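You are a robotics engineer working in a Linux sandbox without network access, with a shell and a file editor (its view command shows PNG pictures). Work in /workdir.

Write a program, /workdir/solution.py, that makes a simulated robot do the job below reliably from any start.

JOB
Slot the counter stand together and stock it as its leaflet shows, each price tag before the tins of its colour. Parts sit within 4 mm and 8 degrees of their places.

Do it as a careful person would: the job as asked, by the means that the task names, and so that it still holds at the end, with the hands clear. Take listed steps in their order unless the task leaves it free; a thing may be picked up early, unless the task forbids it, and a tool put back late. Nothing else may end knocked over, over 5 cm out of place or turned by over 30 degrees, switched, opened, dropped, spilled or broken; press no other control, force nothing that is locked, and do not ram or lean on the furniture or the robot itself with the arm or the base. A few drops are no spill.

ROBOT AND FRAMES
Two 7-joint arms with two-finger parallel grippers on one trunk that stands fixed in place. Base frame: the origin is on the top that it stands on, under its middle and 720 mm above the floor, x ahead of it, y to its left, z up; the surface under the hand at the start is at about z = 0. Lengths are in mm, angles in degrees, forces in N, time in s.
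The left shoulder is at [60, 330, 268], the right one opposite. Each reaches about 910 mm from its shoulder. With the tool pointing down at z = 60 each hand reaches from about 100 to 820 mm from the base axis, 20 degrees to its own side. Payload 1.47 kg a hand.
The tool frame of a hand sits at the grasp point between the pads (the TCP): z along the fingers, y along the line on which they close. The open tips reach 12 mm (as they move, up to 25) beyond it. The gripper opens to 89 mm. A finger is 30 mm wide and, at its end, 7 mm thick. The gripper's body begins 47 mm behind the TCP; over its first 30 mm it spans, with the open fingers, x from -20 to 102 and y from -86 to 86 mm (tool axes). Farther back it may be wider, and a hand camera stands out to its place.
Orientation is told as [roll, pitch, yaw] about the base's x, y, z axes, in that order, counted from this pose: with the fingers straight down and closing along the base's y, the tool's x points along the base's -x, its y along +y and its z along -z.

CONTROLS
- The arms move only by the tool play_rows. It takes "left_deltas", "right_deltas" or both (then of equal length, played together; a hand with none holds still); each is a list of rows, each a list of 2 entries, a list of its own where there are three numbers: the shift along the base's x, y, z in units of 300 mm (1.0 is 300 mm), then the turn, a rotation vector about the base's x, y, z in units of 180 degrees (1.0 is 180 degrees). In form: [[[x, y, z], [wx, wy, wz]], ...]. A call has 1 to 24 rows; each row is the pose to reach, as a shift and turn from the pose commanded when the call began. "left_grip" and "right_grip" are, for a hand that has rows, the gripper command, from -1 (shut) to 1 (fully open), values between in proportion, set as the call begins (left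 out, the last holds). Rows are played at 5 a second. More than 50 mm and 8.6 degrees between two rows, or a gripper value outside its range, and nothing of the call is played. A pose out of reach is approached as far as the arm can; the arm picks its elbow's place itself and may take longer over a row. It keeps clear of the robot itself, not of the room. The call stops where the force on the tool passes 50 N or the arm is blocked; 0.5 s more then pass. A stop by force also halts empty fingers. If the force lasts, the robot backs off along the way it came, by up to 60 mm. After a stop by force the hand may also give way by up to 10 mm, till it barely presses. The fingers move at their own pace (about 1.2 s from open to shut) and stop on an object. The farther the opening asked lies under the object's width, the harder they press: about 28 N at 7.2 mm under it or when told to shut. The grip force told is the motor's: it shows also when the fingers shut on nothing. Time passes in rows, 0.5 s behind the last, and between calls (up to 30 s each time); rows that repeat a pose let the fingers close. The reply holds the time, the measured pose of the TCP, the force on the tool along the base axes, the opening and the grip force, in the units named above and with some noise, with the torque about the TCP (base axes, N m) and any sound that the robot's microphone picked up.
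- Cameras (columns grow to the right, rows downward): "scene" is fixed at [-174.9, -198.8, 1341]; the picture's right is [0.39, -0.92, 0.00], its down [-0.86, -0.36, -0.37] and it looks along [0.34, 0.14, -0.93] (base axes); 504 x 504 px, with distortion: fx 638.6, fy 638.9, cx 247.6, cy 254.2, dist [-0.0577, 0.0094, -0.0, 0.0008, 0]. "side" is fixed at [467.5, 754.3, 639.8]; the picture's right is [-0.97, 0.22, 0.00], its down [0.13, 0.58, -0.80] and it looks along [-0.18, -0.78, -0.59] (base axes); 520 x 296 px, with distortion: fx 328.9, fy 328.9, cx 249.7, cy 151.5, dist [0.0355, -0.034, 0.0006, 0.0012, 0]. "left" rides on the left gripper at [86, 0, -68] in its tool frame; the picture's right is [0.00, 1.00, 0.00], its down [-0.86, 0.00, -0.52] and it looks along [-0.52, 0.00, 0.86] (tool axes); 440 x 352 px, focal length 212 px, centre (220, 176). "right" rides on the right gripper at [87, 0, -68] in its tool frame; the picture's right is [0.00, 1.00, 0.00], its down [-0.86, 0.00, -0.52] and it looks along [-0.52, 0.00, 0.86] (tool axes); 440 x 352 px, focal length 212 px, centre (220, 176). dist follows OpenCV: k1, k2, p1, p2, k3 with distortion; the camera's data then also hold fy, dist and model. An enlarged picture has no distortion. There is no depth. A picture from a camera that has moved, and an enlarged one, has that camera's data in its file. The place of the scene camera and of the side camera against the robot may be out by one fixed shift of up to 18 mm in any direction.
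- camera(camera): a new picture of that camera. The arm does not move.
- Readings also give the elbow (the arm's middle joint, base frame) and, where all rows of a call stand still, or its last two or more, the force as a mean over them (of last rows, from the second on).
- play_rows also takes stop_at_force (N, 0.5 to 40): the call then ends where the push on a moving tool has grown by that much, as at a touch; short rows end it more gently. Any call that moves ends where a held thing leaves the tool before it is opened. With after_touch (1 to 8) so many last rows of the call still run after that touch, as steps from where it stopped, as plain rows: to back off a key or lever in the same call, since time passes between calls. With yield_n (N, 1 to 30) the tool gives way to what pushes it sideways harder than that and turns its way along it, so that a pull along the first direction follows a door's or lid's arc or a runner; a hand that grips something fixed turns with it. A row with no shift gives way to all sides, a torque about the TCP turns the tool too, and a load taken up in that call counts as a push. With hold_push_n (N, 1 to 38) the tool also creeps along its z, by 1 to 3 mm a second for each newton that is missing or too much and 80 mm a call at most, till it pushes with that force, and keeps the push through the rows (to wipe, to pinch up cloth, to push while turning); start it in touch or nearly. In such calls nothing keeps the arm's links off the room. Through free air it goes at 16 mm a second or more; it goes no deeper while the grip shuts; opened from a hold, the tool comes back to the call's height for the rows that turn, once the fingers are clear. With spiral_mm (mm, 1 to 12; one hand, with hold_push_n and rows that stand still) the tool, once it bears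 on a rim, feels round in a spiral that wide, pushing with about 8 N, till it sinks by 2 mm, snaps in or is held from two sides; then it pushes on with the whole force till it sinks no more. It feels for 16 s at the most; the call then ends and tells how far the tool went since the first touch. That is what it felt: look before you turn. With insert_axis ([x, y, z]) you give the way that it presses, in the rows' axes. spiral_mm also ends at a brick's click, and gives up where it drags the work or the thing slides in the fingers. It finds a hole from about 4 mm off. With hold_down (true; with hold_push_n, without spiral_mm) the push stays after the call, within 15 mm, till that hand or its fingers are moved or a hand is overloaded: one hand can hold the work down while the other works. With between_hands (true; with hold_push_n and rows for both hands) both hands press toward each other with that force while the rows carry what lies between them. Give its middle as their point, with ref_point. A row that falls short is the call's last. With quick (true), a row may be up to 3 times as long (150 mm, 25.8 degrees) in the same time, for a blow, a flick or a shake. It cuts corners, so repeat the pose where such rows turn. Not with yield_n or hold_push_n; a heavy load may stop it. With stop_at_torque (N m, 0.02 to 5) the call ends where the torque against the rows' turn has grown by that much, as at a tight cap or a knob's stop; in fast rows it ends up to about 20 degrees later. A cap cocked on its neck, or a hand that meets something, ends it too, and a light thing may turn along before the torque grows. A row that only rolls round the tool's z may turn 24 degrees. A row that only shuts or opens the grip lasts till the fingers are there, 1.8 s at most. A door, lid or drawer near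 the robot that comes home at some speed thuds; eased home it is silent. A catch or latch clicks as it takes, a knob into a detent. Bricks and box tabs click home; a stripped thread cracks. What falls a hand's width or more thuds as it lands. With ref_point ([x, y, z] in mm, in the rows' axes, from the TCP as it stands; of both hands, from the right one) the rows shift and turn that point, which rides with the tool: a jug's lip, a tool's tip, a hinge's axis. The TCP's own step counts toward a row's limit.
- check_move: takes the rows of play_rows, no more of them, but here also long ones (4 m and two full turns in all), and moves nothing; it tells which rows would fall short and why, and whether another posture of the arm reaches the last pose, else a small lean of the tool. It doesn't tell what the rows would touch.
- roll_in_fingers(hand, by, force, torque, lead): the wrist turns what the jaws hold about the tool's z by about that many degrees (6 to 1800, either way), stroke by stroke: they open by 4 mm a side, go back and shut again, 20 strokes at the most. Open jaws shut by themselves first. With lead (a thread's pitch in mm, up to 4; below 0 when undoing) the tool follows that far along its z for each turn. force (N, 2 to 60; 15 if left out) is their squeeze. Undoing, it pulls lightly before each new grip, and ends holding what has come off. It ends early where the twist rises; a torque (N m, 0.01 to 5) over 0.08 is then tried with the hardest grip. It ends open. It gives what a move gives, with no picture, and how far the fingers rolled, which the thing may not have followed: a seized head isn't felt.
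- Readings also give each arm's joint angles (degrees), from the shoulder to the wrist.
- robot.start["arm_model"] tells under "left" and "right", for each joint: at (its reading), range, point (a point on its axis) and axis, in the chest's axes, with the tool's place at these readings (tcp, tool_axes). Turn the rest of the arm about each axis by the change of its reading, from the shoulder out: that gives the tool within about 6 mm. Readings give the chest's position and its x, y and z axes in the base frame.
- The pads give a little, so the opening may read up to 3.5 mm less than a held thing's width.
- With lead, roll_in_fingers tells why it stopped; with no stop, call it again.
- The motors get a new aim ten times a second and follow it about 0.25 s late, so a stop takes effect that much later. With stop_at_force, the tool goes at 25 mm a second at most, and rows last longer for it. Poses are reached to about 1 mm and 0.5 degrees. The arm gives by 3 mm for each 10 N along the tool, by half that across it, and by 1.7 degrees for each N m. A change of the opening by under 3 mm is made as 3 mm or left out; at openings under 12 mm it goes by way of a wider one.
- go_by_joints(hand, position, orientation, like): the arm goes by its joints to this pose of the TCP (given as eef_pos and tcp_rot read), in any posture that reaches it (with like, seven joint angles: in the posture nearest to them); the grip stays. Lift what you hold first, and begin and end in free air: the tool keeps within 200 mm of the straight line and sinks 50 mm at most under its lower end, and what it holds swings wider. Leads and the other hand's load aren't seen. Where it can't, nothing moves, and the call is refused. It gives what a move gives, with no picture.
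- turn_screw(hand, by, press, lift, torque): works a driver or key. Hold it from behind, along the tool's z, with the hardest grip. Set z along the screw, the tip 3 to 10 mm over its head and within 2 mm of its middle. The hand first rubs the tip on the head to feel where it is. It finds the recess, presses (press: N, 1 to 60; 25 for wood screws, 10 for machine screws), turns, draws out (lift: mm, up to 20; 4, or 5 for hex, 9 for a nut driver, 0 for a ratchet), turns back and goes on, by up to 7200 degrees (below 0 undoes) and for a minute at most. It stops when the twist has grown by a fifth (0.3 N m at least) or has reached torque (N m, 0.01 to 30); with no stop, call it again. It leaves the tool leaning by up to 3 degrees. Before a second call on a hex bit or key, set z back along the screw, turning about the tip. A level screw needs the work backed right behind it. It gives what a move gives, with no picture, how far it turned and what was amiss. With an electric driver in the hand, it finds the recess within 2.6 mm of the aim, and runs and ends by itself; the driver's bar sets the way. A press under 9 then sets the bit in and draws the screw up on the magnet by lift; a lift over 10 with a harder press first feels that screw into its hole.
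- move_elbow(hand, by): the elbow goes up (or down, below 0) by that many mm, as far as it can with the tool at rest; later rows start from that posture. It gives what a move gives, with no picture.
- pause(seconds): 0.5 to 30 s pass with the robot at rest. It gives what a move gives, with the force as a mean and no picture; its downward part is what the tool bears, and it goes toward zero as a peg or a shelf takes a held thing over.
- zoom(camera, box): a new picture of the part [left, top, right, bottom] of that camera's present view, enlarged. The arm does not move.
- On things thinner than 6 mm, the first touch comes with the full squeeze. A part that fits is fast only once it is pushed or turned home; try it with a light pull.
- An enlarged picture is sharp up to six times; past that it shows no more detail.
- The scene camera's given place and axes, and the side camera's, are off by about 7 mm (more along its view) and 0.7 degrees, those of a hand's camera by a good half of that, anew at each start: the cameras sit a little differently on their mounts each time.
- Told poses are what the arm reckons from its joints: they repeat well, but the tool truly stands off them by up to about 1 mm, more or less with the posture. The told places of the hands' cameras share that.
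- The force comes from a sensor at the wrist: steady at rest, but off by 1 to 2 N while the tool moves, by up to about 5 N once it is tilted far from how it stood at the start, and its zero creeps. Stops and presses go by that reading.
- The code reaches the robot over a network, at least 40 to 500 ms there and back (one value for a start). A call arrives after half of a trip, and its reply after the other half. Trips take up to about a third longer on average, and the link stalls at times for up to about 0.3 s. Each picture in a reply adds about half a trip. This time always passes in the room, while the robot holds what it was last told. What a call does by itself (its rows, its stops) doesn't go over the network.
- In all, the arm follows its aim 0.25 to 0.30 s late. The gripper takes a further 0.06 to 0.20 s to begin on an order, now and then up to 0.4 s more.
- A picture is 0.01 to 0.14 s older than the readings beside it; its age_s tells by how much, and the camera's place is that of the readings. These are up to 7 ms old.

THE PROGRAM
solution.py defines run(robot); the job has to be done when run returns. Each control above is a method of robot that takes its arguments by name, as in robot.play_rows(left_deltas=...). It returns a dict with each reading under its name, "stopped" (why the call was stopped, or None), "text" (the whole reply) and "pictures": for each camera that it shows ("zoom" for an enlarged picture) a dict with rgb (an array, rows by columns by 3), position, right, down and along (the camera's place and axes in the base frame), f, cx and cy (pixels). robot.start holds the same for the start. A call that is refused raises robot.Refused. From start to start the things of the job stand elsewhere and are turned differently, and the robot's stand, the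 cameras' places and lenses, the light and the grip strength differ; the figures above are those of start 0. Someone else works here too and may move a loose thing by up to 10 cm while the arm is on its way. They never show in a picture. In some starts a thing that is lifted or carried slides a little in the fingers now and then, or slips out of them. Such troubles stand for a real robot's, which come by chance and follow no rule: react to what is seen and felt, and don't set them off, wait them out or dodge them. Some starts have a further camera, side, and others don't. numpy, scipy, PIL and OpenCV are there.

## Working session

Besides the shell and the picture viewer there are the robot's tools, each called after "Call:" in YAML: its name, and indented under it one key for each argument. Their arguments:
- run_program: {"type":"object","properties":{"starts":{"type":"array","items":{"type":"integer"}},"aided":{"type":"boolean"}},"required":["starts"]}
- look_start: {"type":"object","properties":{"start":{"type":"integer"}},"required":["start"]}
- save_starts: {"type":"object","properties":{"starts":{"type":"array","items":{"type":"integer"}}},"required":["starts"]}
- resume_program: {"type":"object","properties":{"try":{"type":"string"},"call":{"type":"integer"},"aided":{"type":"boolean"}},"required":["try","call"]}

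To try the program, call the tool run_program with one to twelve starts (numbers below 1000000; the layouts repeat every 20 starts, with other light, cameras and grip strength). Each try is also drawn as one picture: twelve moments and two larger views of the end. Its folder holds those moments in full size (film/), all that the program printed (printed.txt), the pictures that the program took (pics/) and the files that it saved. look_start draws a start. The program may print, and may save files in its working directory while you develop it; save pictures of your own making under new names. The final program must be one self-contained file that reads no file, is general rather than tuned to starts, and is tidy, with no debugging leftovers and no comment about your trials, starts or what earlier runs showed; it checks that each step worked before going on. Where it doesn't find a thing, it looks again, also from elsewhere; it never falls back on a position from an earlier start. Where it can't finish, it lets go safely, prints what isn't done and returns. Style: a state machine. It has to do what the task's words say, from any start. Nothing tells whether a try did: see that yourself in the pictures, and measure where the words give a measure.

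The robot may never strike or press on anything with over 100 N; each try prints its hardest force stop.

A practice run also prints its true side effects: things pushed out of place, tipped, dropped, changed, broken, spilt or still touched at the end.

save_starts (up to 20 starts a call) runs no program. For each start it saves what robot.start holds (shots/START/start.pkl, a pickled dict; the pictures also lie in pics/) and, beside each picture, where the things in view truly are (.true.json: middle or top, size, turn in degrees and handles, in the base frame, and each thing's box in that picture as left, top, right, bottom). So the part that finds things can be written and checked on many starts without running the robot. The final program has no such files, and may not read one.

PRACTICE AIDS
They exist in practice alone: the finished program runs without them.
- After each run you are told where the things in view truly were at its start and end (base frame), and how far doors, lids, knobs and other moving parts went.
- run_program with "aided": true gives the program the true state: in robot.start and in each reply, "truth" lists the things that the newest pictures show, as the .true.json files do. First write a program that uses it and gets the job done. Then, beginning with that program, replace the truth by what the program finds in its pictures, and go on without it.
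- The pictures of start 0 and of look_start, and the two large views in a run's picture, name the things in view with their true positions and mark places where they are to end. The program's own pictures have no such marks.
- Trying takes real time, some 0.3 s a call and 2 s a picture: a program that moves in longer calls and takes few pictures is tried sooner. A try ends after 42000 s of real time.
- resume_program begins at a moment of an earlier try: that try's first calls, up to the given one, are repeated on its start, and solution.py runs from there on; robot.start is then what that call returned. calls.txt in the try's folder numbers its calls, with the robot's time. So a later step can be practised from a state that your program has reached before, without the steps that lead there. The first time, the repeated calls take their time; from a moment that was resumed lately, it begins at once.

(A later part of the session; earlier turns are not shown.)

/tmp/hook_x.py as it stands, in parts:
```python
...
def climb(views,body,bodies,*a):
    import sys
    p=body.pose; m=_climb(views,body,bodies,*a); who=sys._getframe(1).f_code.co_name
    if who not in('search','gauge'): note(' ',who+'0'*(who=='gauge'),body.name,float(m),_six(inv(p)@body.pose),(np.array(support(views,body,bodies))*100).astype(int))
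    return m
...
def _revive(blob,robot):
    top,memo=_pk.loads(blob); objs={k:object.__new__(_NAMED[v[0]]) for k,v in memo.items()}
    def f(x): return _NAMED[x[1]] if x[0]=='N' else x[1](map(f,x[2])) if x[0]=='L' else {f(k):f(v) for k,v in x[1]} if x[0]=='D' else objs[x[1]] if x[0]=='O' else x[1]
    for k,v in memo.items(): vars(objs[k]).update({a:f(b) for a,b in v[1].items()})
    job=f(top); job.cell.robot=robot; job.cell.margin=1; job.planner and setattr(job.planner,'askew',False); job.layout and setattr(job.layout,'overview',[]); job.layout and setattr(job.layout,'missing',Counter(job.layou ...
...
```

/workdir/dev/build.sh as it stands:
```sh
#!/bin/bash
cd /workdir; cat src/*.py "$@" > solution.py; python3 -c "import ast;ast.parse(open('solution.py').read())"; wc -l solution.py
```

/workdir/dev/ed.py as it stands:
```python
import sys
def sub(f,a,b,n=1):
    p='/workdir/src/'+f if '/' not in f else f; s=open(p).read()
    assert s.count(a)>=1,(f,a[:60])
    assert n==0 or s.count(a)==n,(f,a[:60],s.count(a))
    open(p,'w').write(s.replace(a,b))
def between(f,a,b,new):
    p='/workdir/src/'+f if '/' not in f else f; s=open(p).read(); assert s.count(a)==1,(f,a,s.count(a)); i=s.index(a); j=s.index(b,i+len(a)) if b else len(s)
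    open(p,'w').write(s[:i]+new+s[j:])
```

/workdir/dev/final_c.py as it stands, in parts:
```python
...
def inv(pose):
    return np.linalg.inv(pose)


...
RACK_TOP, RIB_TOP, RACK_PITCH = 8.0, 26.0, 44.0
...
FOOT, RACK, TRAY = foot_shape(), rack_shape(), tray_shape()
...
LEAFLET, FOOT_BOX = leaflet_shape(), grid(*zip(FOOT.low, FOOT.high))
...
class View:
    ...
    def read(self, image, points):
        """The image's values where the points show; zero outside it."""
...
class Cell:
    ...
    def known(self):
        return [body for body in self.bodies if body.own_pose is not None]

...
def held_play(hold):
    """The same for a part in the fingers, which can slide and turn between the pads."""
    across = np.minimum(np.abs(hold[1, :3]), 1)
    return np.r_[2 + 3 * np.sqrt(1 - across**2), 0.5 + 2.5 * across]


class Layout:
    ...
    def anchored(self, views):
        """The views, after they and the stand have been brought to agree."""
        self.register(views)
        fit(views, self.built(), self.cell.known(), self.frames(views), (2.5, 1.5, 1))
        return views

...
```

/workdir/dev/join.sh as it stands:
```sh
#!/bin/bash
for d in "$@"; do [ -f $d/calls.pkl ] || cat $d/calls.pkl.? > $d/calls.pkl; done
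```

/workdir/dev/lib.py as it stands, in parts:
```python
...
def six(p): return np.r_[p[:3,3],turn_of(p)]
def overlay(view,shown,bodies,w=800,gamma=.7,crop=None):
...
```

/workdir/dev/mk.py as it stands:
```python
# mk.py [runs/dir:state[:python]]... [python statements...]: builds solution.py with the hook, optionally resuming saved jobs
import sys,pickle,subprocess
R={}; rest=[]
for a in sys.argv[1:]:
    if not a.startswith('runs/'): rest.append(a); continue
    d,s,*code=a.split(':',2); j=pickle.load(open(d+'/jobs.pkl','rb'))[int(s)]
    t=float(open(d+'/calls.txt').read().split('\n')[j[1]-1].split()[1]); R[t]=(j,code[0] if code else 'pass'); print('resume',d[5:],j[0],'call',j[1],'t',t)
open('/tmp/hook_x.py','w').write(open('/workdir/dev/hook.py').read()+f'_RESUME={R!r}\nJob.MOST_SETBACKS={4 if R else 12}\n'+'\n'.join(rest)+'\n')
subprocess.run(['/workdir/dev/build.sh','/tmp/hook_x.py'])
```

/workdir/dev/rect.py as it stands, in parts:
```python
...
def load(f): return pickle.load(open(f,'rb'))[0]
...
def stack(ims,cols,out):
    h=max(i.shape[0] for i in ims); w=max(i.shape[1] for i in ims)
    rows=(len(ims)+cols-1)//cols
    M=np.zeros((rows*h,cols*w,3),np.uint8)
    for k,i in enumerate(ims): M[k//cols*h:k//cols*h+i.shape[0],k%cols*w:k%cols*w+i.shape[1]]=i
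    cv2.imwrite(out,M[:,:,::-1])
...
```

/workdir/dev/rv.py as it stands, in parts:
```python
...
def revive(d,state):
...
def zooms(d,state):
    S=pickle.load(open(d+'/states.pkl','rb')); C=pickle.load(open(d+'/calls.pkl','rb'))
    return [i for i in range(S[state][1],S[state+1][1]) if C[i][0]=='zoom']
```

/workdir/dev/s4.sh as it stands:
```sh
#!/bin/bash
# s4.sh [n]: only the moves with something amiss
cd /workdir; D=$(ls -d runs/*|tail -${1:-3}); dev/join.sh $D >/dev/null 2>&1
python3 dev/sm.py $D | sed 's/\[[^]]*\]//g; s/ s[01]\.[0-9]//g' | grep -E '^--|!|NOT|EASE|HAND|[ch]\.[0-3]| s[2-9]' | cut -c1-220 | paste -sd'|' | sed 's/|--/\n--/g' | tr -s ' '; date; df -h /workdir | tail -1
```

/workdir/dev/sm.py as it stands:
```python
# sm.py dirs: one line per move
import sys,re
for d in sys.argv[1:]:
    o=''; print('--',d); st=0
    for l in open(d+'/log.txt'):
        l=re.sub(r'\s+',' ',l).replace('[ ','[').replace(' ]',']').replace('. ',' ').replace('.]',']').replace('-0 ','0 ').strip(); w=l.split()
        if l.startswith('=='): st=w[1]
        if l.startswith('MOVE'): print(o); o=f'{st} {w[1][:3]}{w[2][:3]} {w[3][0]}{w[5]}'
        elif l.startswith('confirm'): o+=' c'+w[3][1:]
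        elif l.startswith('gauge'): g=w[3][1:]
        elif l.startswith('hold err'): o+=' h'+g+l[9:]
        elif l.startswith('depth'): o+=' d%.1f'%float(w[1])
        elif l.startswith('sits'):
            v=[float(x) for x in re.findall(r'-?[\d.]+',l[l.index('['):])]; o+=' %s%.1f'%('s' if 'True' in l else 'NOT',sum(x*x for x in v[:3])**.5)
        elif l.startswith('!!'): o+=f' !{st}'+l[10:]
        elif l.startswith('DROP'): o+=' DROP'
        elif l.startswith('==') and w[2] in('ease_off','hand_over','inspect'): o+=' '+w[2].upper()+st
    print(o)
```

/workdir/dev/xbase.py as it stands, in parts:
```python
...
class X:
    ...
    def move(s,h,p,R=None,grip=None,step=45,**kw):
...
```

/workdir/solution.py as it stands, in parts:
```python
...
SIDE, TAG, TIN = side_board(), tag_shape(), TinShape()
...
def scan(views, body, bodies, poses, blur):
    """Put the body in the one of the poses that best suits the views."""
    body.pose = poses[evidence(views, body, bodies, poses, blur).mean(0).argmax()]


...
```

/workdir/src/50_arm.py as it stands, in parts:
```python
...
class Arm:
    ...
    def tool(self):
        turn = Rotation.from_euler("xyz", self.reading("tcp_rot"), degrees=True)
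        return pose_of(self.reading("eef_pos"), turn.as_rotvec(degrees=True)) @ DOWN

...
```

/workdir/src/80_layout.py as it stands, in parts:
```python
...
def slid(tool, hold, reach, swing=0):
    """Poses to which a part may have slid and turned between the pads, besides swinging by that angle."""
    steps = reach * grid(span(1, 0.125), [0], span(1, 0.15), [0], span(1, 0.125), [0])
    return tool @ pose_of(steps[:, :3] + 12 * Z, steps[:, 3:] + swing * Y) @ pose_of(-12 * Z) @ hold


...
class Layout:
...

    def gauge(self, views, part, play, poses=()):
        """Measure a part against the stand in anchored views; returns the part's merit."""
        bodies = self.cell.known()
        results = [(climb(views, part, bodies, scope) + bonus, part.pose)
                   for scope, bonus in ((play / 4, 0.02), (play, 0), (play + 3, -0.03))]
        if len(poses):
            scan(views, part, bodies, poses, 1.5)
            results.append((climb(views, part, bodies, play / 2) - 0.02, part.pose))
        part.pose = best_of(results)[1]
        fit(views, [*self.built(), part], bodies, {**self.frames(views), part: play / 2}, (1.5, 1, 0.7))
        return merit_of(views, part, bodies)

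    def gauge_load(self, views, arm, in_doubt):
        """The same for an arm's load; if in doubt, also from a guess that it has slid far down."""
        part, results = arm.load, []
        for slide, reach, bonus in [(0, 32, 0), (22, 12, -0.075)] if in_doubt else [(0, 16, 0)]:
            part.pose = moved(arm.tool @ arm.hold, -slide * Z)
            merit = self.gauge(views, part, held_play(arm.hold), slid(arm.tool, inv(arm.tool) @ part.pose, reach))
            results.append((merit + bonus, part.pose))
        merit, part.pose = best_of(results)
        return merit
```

```bash
cd /workdir && cat > /tmp/a.py <<'EOF'
exec(open('/workdir/dev/rv.py').read()); _ECHO=False
d='/workdir/runs/076_start510'; s=38
J=pickle.load(open(d+'/jobs.pkl','rb')); print(J[s][0]); hold=_revive(J[s][2],None).move.arm.hold
job,cell,L,V=revive(d,s+1); m=job.move; a=m.arm; part=m.part; found=part.pose; part.pose=a.tool@hold
views=L.anchored([V[i] for i in zooms(d,s)[-2:]]); B=cell.known(); play=held_play(hold)
for scope in (play/4,play,play+3):
    print(round(climb(views,part,B,scope),2),six(m.grip@inv(a.tool)@part.pose).round(1))
    if scope is play: ims=[overlay(v,[part],B,560) for v in views]
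part.pose=found; ims+=[overlay(v,[part],B,560) for v in views]
stack(ims,2,'/workdir/my/m.png')
EOF
python3 /tmp/a.py; for f in runs/0[4-7]*/log.txt; do awk -v f=$f '/^== .* aim /{p=$6" "$7;n=$2} /^hold err/ && p!~/tin/{gsub(/[\[\]]/," "); if($6>1.5||$6<-1.5||$8>2||$8<-2) print substr(f,6,12),n,p,$3,$4,$5,$6,$7,$8}' $f; done | paste -sd'|' | cut -c1-1500
```

```text
aim
0.46 [ 2.2  0.  -3.8 -0.1  0.3 -0. ]
0.54 [ 2.1 -0.3 -7.4 -0.   0.3 -0. ]
0.58 [ 1.8 -6.  -7.1 -4.2  0.4 -0. ]
073_start507 49 middle board -0.6 0.9 1.5 2.9 -0.1 -0.1|076_start510 38 header board 1.9 -6. -7.2 -4.2 0.4 0.|076_start510 41 header board 2.3 -6.2 -7.7 -4.3 0.6 -0.1|076_start510 44 header board 2.1 -6.3 -8. -4.3 0.6 -0.|076_start510 47 header board 2.5 -6.4 -7.9 -4.3 0.6 0.|076_start510 50 header board 1.6 -6.3 -7.8 -4.3 0.7 0.|076_start510 53 header board 2.1 -6.3 -7.5 -4.5 0.7 0.1
```

View /workdir/my/m.png

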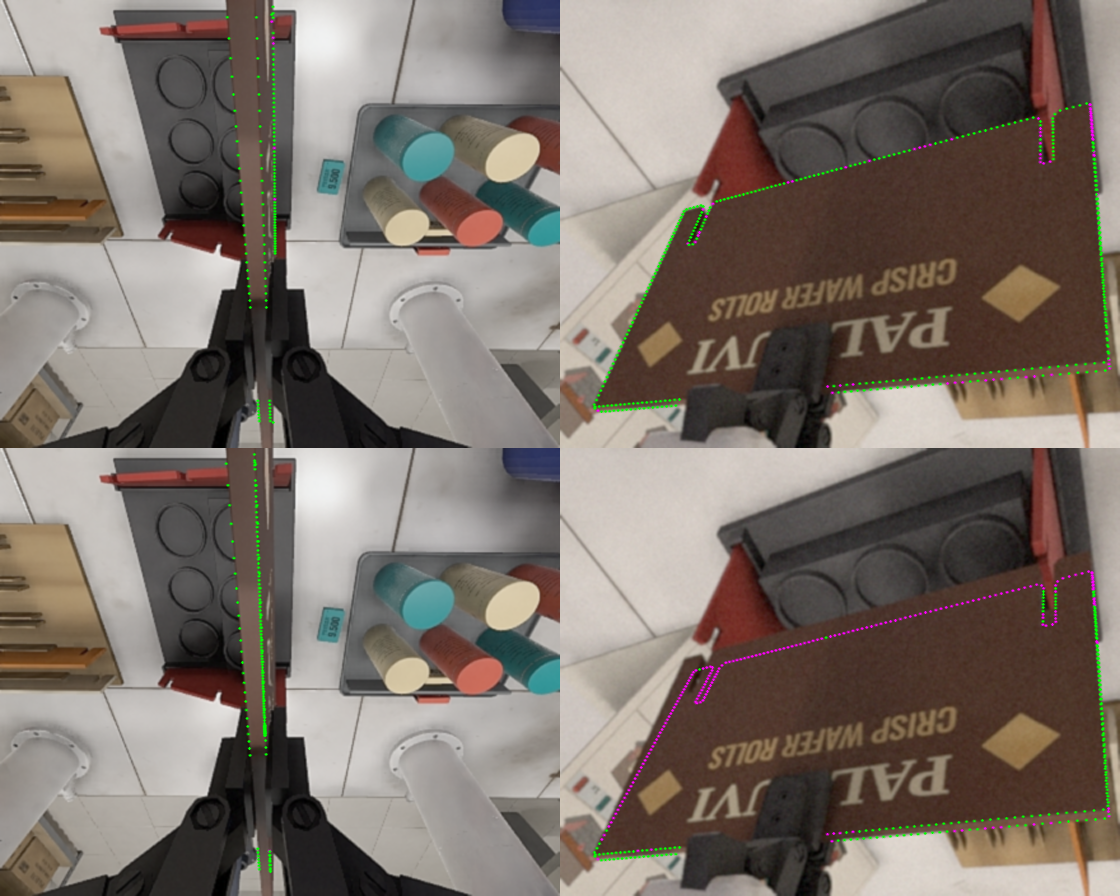

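```bash
cd /workdir && cat > /tmp/e8.py <<'EOF'
exec(open('/workdir/dev/ed.py').read())
sub('80_layout.py','''    def gauge(self, views, part, play, poses=()):
        """Measure a part against the stand in anchored views; returns the part's merit."""
''','''    def gauge(self, views, part, play, poses, slack=3):
        """Measure a part against the stand in anchored views, near its pose or one of the others; returns its merit."""
''')
sub('80_layout.py','''(play + 3, -0.03))]
        if len(poses):
            scan(views, part, bodies, poses, 1.5)
            results.append((climb(views, part, bodies, play / 2) - 0.02, part.pose))
''','''(play + slack, -0.03))]
        scan(views, part, bodies, poses, 1.5)
        results.append((climb(views, part, bodies, play / 2) - 0.02, part.pose))
''')
sub('80_layout.py','''        part, results = arm.load, []
        for slide''','''        part, play, results = arm.load, held_play(arm.hold), []
        slack = 3 if part.shape is TIN else 3 * (play > 2.5)  # only a round part can tilt across the pads
        for slide''')
sub('80_layout.py','''self.gauge(views, part, held_play(arm.hold), slid(arm.tool, inv(arm.tool) @ part.pose, reach))''','''self.gauge(views, part, play, slid(arm.tool, inv(arm.tool) @ part.pose, reach), slack)''')
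EOF
grep -q "slack=3" src/80_layout.py || python3 /tmp/e8.py; grep -n "gauge(" src/*.py | cut -c1-150; dev/build.sh; awk 'length>120' solution.py; python3 -c "import solution" && cp solution.py dev/final_d.py && rm -rf dev/src_bak_d && cp -r src dev/src_bak_d; python3 dev/mk.py; sed -n 1,12p runs/076_start502/log.txt | sed 's/  */ /g' | cut -c1-130
```

```text
src/80_layout.py:504:    def gauge(self, views, part, play, poses, slack=3):
src/80_layout.py:521:            merit = self.gauge(views, part, play, slid(arm.tool, inv(arm.tool) @ part.pose, reach), slack)
src/90_job.py:365:        return layout.gauge(views, part, resting_play(part), seat.snags(part, layout.foot)) > layout.SURE
2789 solution.py
2942 solution.py
== 0 draw_in t 0.00 
# 1 play l t 3.50 [294.9 157.7 330.4] [ 0.1 0. -0.1] F [ 0.1 0. -0.1] gap 88.80 [ 48 -37 -8 132 -5 85 -138] 
# 2 go_b l t 4.60 [274.7 179.8 395.5] [0.1 0.1 2.3] F [ 0.1 0.1 -0.1] gap 88.80 [ 45 -40 -6 123 -4 97 -138] 
# 3 go_b l t 5.70 [239.8 206.1 454.1] [-0.3 0.3 4.3] F [-0.3 -0.4 -0.1] gap 88.80 [ 39 -42 -2 114 -1 108 -138] 
# 4 go_b l t 6.80 [192. 232.7 503.8] [ 0.2 -0.1 5.6] F [0.4 0. 0. ] gap 88.80 [ 37 -45 0 105 0 120 -138] 
# 5 play r t 10.60 [ 295.2 -112.8 280.4] [ 0. -0.1 0. ] F [-0.2 0.1 -0.1] gap 88.80 [ 55 -32 -10 137 -6 74 -132] 
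# 6 go_b r t 11.70 [ 284.3 -131.1 344. ] [ 0.2 -0.2 -2. ] F [-0.4 -0.1 0.6] gap 88.80 [ 52 -35 -8 129 -4 86 -132] 
# 7 go_b r t 12.80 [ 262.4 -155.8 404.5] [ 0.6 0.2 -3.5] F [-0.1 -0.1 -0.1] gap 88.80 [ 49 -38 -5 121 -3 97 -132] 
# 8 go_b r t 13.90 [ 226.9 -185.7 458.2] [ 0.5 0.3 -4.8] F [-0.4 -0.3 0.1] gap 88.80 [ 47 -42 -3 113 -2 109 -131] 
# 9 go_b r t 15.00 [ 180.8 -218.9 503.5] [ 0. 0. -5.3] F [ 0.2 -0.1 -0.2] gap 88.80 [ 44 -45 -1 105 0 120 -131] 
== 1 calibrate t 15.00 
# 10 go_b l t 16.10 [210. 262. 503.3] [ 0.1 0.2 17.8] F [ 0.1 0. -0.1] gap 88.80 [ 27 -45 -1 105 -1 120 -136] 
```

Call:
run_program:
  starts: [513,514,517]

```text
start 513: the program ran to its end; ended at 2030 s after 1348 calls; force stops 0; side effects: none; picture: runs/077_start513/film.png
truly, at the start (base frame, mm): stand foot middle [266.0, 106.0, 27.0], turned -147.0 degrees; sloping side board middle [317.0, 396.0, 65.0], turned -90.0 degrees; sloping side board middle [361.0, 396.0, 65.0], turned -90.0 degrees; low front board middle [229.0, 396.0, 28.0], turned -90.0 degrees; middle board middle [273.0, 396.0, 32.0], turned -90.0 degrees; header board middle [405.0, 395.0, 86.0], turned -90.0 degrees; strawberry price tag middle [213.0, -258.0, 26.0], turned -88.0 degrees; strawberry wafer tin middle [277.0, -180.0, 52.0], turned -88.0 degrees; strawberry wafer tin middle [354.0, -254.0, 52.0], turned -88.0 degrees; pandan price tag middle [208.0, -106.0, 26.0], turned -88.0 degrees; pandan wafer tin middle [280.0, -256.0, 52.0], turned -88.0 degrees; pandan wafer tin middle [350.0, -102.0, 52.0], turned -88.0 degrees; vanilla price tag middle [210.0, -182.0, 26.0], turned -88.0 degrees; vanilla wafer tin middle [275.0, -104.0, 52.0], turned -88.0 degrees; vanilla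 wafer tin middle [352.0, -178.0, 52.0], turned -88.0 degrees; strawberry wafer multipack middle [501.0, -306.0, 257.0], turned 87.0 degrees
truly, at the end (base frame, mm): stand foot middle [266.0, 106.0, 27.0], turned -147.0 degrees; sloping side board middle [353.0, 162.0, 69.0], turned -57.0 degrees; sloping side board middle [177.0, 49.0, 69.0], turned -57.0 degrees; low front board middle [230.0, 161.0, 48.0], turned -147.0 degrees; middle board middle [265.0, 105.0, 74.0], turned -147.0 degrees; header board middle [300.0, 50.0, 138.0], turned -147.0 degrees; strawberry price tag middle [283.0, 196.0, 60.0], turned -148.0 degrees; strawberry wafer tin middle [335.0, 111.0, 93.0], turned -142.0 degrees; strawberry wafer tin middle [301.0, 166.0, 60.0], turned -125.0 degrees; pandan price tag middle [231.0, 162.0, 60.0], turned -148.0 degrees; pandan wafer tin middle [249.0, 133.0, 60.0], turned -160.0 degrees; pandan wafer tin middle [283.0, 77.0, 93.0], turned -142.0 degrees; vanilla price tag middle [178.0, 127.0, 60.0], turned -148.0 degrees; vanilla wafer tin middle [231.0, 44.0, 93.0], turned -141.0 degrees; vanilla wafer tin middle [196.0, 100.0, 60.0], turned -146.0 degrees; left full carton flap middle [234.0, -605.0, 402.0], turned to 243.0 degrees (shut 0.0, open 190.0)
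truly, parts that move: cardboard liner flap turns from 0 (shut) to 93 (open) degrees: 93 at the start, 93 to 93 on the way, 93 at the end; left full carton flap turns from 0 (shut) to 190 (open) degrees: 243 at the start, 243 to 243 on the way, 243 at the end
The stand is built and stocked.

start 514: the program ran to its end; ended at 2447 s after 1568 calls; force stops 0; side effects: none; picture: runs/077_start514/film.png
truly, at the start (base frame, mm): stand foot middle [326.0, 8.0, 27.0], turned -84.0 degrees; sloping side board middle [316.0, 315.0, 65.0], turned -95.0 degrees; sloping side board middle [360.0, 311.0, 65.0], turned -95.0 degrees; low front board middle [229.0, 322.0, 28.0], turned -95.0 degrees; middle board middle [272.0, 318.0, 32.0], turned -95.0 degrees; header board middle [404.0, 307.0, 86.0], turned -95.0 degrees; strawberry price tag middle [205.0, -329.0, 17.0], turned -90.0 degrees; strawberry wafer tin middle [263.0, -278.0, 52.0], turned -128.0 degrees; strawberry wafer tin middle [362.0, -356.0, 52.0], turned -90.0 degrees; pandan price tag middle [220.0, -204.0, 26.0], turned -90.0 degrees; pandan wafer tin middle [287.0, -356.0, 52.0], turned -90.0 degrees; pandan wafer tin middle [362.0, -204.0, 52.0], turned -90.0 degrees; vanilla price tag middle [302.0, -192.0, 18.0], turned -89.0 degrees; vanilla wafer tin middle [260.0, -201.0, 52.0], turned 0.0 degrees; vanilla wafer tin middle [362.0, -280.0, 52.0], turned -90.0 degrees; strawberry wafer multipack middle [501.0, -406.0, 257.0], turned 87.0 degrees
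truly, at the end (base frame, mm): stand foot middle [326.0, 8.0, 27.0], turned -84.0 degrees; sloping side board middle [315.0, 112.0, 69.0], turned 6.0 degrees; sloping side board middle [337.0, -97.0, 69.0], turned 6.0 degrees; low front board middle [261.0, 1.0, 48.0], turned -84.0 degrees; middle board middle [327.0, 8.0, 74.0], turned -84.0 degrees; header board middle [392.0, 14.0, 138.0], turned -84.0 degrees; strawberry price tag middle [254.0, 62.0, 60.0], turned 96.0 degrees; strawberry wafer tin middle [352.0, 74.0, 93.0], turned -139.0 degrees; strawberry wafer tin middle [287.0, 65.0, 60.0], turned -65.0 degrees; pandan price tag middle [261.0, 0.0, 60.0], turned -84.0 degrees; pandan wafer tin middle [360.0, 11.0, 93.0], turned -101.0 degrees; pandan wafer tin middle [294.0, 4.0, 60.0], turned -50.0 degrees; vanilla price tag middle [267.0, -60.0, 60.0], turned 96.0 degrees; vanilla wafer tin middle [366.0, -51.0, 93.0], turned 8.0 degrees; vanilla wafer tin middle [300.0, -57.0, 60.0], turned -66.0 degrees; left full carton flap middle [234.0, -705.0, 402.0], turned to 243.0 degrees (shut 0.0, open 190.0)
truly, parts that move: left full carton flap turns from 0 (shut) to 190 (open) degrees: 243 at the start, 243 to 243 on the way, 243 at the end; cardboard liner flap turns from 0 (shut) to 93 (open) degrees: 93 at the start, 93 to 93 on the way, 93 at the end
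Setback: the left arm has no free way.
The stand is built and stocked.

start 517: the program ran to its end; ended at 1766 s after 902 calls; force stops 0; side effects: none; picture: runs/077_start517/film.png
truly, at the start (base frame, mm): stand foot middle [328.0, 10.0, 27.0], turned -94.0 degrees; sloping side board middle [315.0, 290.0, 65.0], turned -90.0 degrees; sloping side board middle [359.0, 290.0, 65.0], turned -90.0 degrees; low front board middle [227.0, 290.0, 28.0], turned -90.0 degrees; middle board middle [271.0, 290.0, 32.0], turned -90.0 degrees; header board middle [403.0, 290.0, 86.0], turned -90.0 degrees; strawberry price tag middle [208.0, -356.0, 26.0], turned -90.0 degrees; strawberry wafer tin middle [275.0, -281.0, 52.0], turned -90.0 degrees; strawberry wafer tin middle [350.0, -357.0, 52.0], turned -90.0 degrees; pandan price tag middle [209.0, -204.0, 26.0], turned -90.0 degrees; pandan wafer tin middle [263.0, -361.0, 52.0], turned 23.0 degrees; pandan wafer tin middle [351.0, -205.0, 52.0], turned -90.0 degrees; vanilla price tag middle [269.0, -145.0, 5.0], turned -5.0 degrees; vanilla wafer tin middle [276.0, -205.0, 52.0], turned -90.0 degrees; vanilla wafer tin middle [350.0, -281.0, 52.0], turned -90.0 degrees; strawberry wafer multipack middle [501.0, -406.0, 257.0], turned 87.0 degrees
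truly, at the end (base frame, mm): stand foot middle [328.0, 10.0, 27.0], turned -94.0 degrees; sloping side board middle [335.0, 114.0, 69.0], turned -4.0 degrees; sloping side board middle [321.0, -94.0, 69.0], turned -4.0 degrees; low front board middle [227.0, 290.0, 28.0], turned -90.0 degrees; middle board middle [271.0, 290.0, 32.0], turned -90.0 degrees; header board middle [377.0, 282.0, 29.0], turned -83.0 degrees; strawberry price tag middle [208.0, -356.0, 26.0], turned -90.0 degrees; strawberry wafer tin middle [275.0, -281.0, 52.0], turned -90.0 degrees; strawberry wafer tin middle [350.0, -357.0, 52.0], turned -90.0 degrees; pandan price tag middle [209.0, -204.0, 26.0], turned -90.0 degrees; pandan wafer tin middle [263.0, -361.0, 52.0], turned 23.0 degrees; pandan wafer tin middle [351.0, -205.0, 52.0], turned -90.0 degrees; vanilla price tag middle [269.0, -145.0, 5.0], turned -5.0 degrees; vanilla wafer tin middle [276.0, -205.0, 52.0], turned -90.0 degrees; vanilla wafer tin middle [350.0, -281.0, 52.0], turned -90.0 degrees; left full carton flap middle [234.0, -705.0, 402.0], turned to 243.0 degrees (shut 0.0, open 190.0)
truly, parts that move: left full carton flap turns from 0 (shut) to 190 (open) degrees: 243 at the start, 243 to 243 on the way, 243 at the end
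Setback: the left arm did not keep to its way.
Setback: the header board slipped out of the fingers.
Setback: there is no way to take the header board.
Setback: there is no way to take the header board.
Setback: there is no way to take the header board.
Setback: there is no way to take the header board.
Setback: there is no way to take the header board.
Setback: there is no way to take the header board.
Setback: there is no way to take the header board.
Setback: there is no way to take the header board.
Setback: there is no way to take the header board.
Setback: there is no way to take the header board.
Not done: header board, middle board, front board, strawberry tag, pandan tag, vanilla tag, strawberry tin, pandan tin, vanilla tin, strawberry tin, pandan tin, vanilla tin
```

```bash
cd /workdir && dev/s4.sh 3 | cut -c1-420; n=$(grep -n -m1 "SETBACK" runs/077_start517/log.txt | cut -d: -f1); sed -n "$((n-9)),$((n))p" runs/077_start517/log.txt | sed 's/gap \([0-9.]*\) \[[ 0-9-]*\]/\1/; s/  */ /g' | cut -c1-170; grep "^== .* choose" runs/077_start517/log.txt | sed -n 4,7p | paste -sd' '; cat > /tmp/a.py <<'EOF'
exec(open('/workdir/dev/rv.py').read()); _ECHO=False
d='/workdir/runs/077_start517'; J=pickle.load(open(d+'/jobs.pkl','rb'))
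s=[i for i,j in enumerate(J[:-1]) if j[0]=='choose' and J[i+1][0]=='recover'][0]; print(s,J[s][1],J[s+1][1])
job,cell,L,V=revive(d,s+1); h=L.boards[0]; print(six(h.pose),h.shape.high,six(L.rack.pose),RACK.low,RACK.high,RACK_TOP,RIB_TOP,six(L.leaflet.pose),LEAFLET.low,LEAFLET.high)
Zs=zooms(d,s); print(Zs); vs=[V[Zs[0]],V[Zs[-1]]]
from PIL import Image
stack([np.array(Image.open(sorted(glob.glob(d+'/film/*'))[-1]).convert('RGB').crop((40,0,300,260)).resize((420,420)))]+[overlay(v,[h],cell.known(),420) for v in vs],3,'/workdir/my/m.png')
EOF
python3 /tmp/a.py
```

```text
-- runs/077_start513|37 midboa r45 c.69 h.60 EASE_OFF43 h.62 d0.2|121 vantin l91 c.48 h.39 d-0.3|148 vantin r80 c.74 h.64 d0.5 INSPECT158 s2.3
-- runs/077_start514|19 sidboa l51 c.66 h.71 d0.2 NOT5.6|45 midboa r36 c.53 h.65 EASE_OFF51 h.63 EASE_OFF54 h.64 d0.0|87 strtag l117 c.60 !90 the left arm has no free way d-7.2 d-0.3 c.72 c.75|181 vantin r92 c.63 h.61 d-0.3 INSPECT191 s4.5
-- runs/077_start517|19 sidboa l51 c.66 h.74 d0.6 NOT2.6|36 heaboa l25 c.56 !39 the left arm did not keep to its way !40 the header board slipped out of the fingers INSPECT42 c.69 !43 there is no way to take the header board INSPECT45 c.70 !46 there is no way to take the heade
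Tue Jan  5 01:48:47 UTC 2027
/dev/vda        252G  9.4G   72G  12% /
# 349 go_b r t 647.00 [ 283.2 -214.3 426.7] [ 0.2 0. -18. ] F [ 0.2 0.3 -0.8] 12.70 
# 350 go_b r t 648.40 [ 288.2 -269.9 444.3] [ 0.1 0. -30.6] F [ 0.1 0.5 -0.5] 12.70 
# 351 go_b r t 649.80 [ 279.5 -320.8 459.8] [ 0.1 0. -43.3] F [ 0.3 0.2 -0.4] 12.70 
# 352 go_b r t 651.30 [ 258.6 -365.4 475.4] [ 0.1 0. -55.4] F [ 0.1 0.1 -0.8] 12.70 
# 353 go_b r t 652.70 [ 230. -400.3 489.9] [ 0.2 0. -68.3] F [ 0. 0. -0.2] 12.70 
# 354 go_b r t 654.10 [ 193.8 -424.3 503.9] [ -0.1 0.1 -80.8] F [ 0.2 0.4 -0.9] 12.70 
# 355 go_b l t 656.00 [402.7 396.4 205.3] [ 0.4 -0.1 -89.8] F [-0.4 -0.6 -1.1] 4.80 
# 356 go_b l t 657.50 [433.2 330.5 208.4] [ -0.9 0.3 -85.2] F [-0.3 -0.4 -1.1] 4.80 
# 357 go_b l t 659.30 [450.1 255.1 209.1] [ -2.3 1. -80.3] F [-0.3 -0.3 -0.1] 0.00 stopped (left hand): the held thing left the tool; the comma
!! SETBACK the left arm did not keep to its way
== 28 choose t 540.90  == 36 choose t 614.50  == 43 choose t 709.40  == 46 choose t 862.90 
43 391 426
[377.33 282.58  28.94  89.94   0.03 -83.17] [125.    2.5  77.5] [314.65 289.67   0.41   0.     0.06 -90.07] [-128. -105.    0.] [128. 105.  26.] 8.0 26.0 [514.69 150.66   0.     0.     0.   -94.3 ] [-210.    0.    0.] [210.   193.   265.27]
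[398, 399, 400, 401, 408, 409, 410, 411, 417, 418, 425, 426]
```

View /workdir/my/m.png

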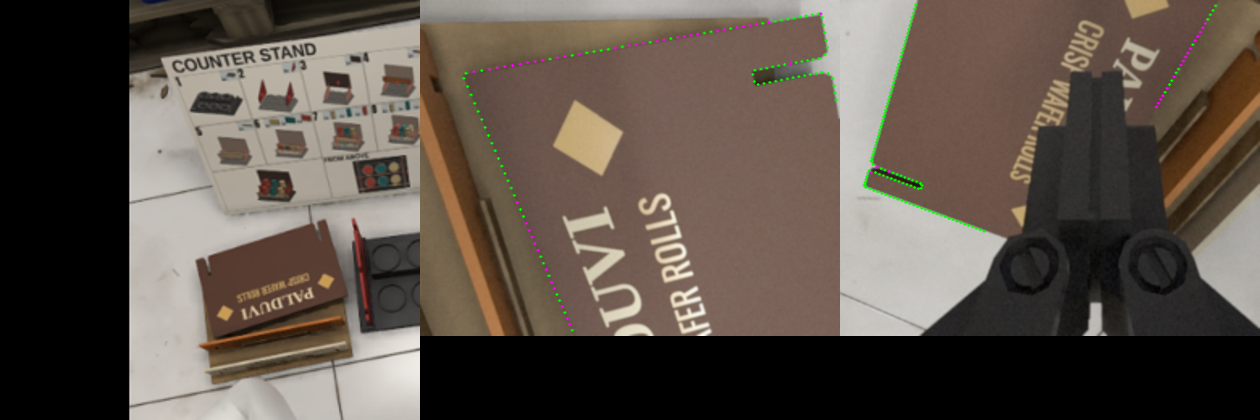

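```bash
cd /workdir; ls; wc -l src/*; md5sum solution.py dev/final_*.py; diff -rq src dev/src_bak_d; cat dev/build.sh
```

```text
dev
my
pics
runs
shots
solution.py
src
start0
   231 src/10_geometry.py
   175 src/20_models.py
   137 src/30_kinematics.py
   378 src/40_vision.py
   327 src/50_arm.py
   129 src/60_cell.py
    65 src/65_seats.py
   205 src/70_grips.py
   526 src/80_layout.py
   170 src/85_planner.py
   446 src/90_job.py
  2789 total
07a5c3eab6a1af9943081be08cfb7333  solution.py
f25b1d689dafcf20795ef921fabfd257  dev/final_a.py
481b0af7ef5686ae52490c84eae96b8a  dev/final_b.py
9e9fae9e8e9cf8b0d04b9ea491f92e8f  dev/final_c.py
da6585d8f83e78c755e93978e3d7fd5d  dev/final_d.py
#!/bin/bash
cd /workdir; cat src/*.py "$@" > solution.py; python3 -c "import ast;ast.parse(open('solution.py').read())"; wc -l solution.py
```

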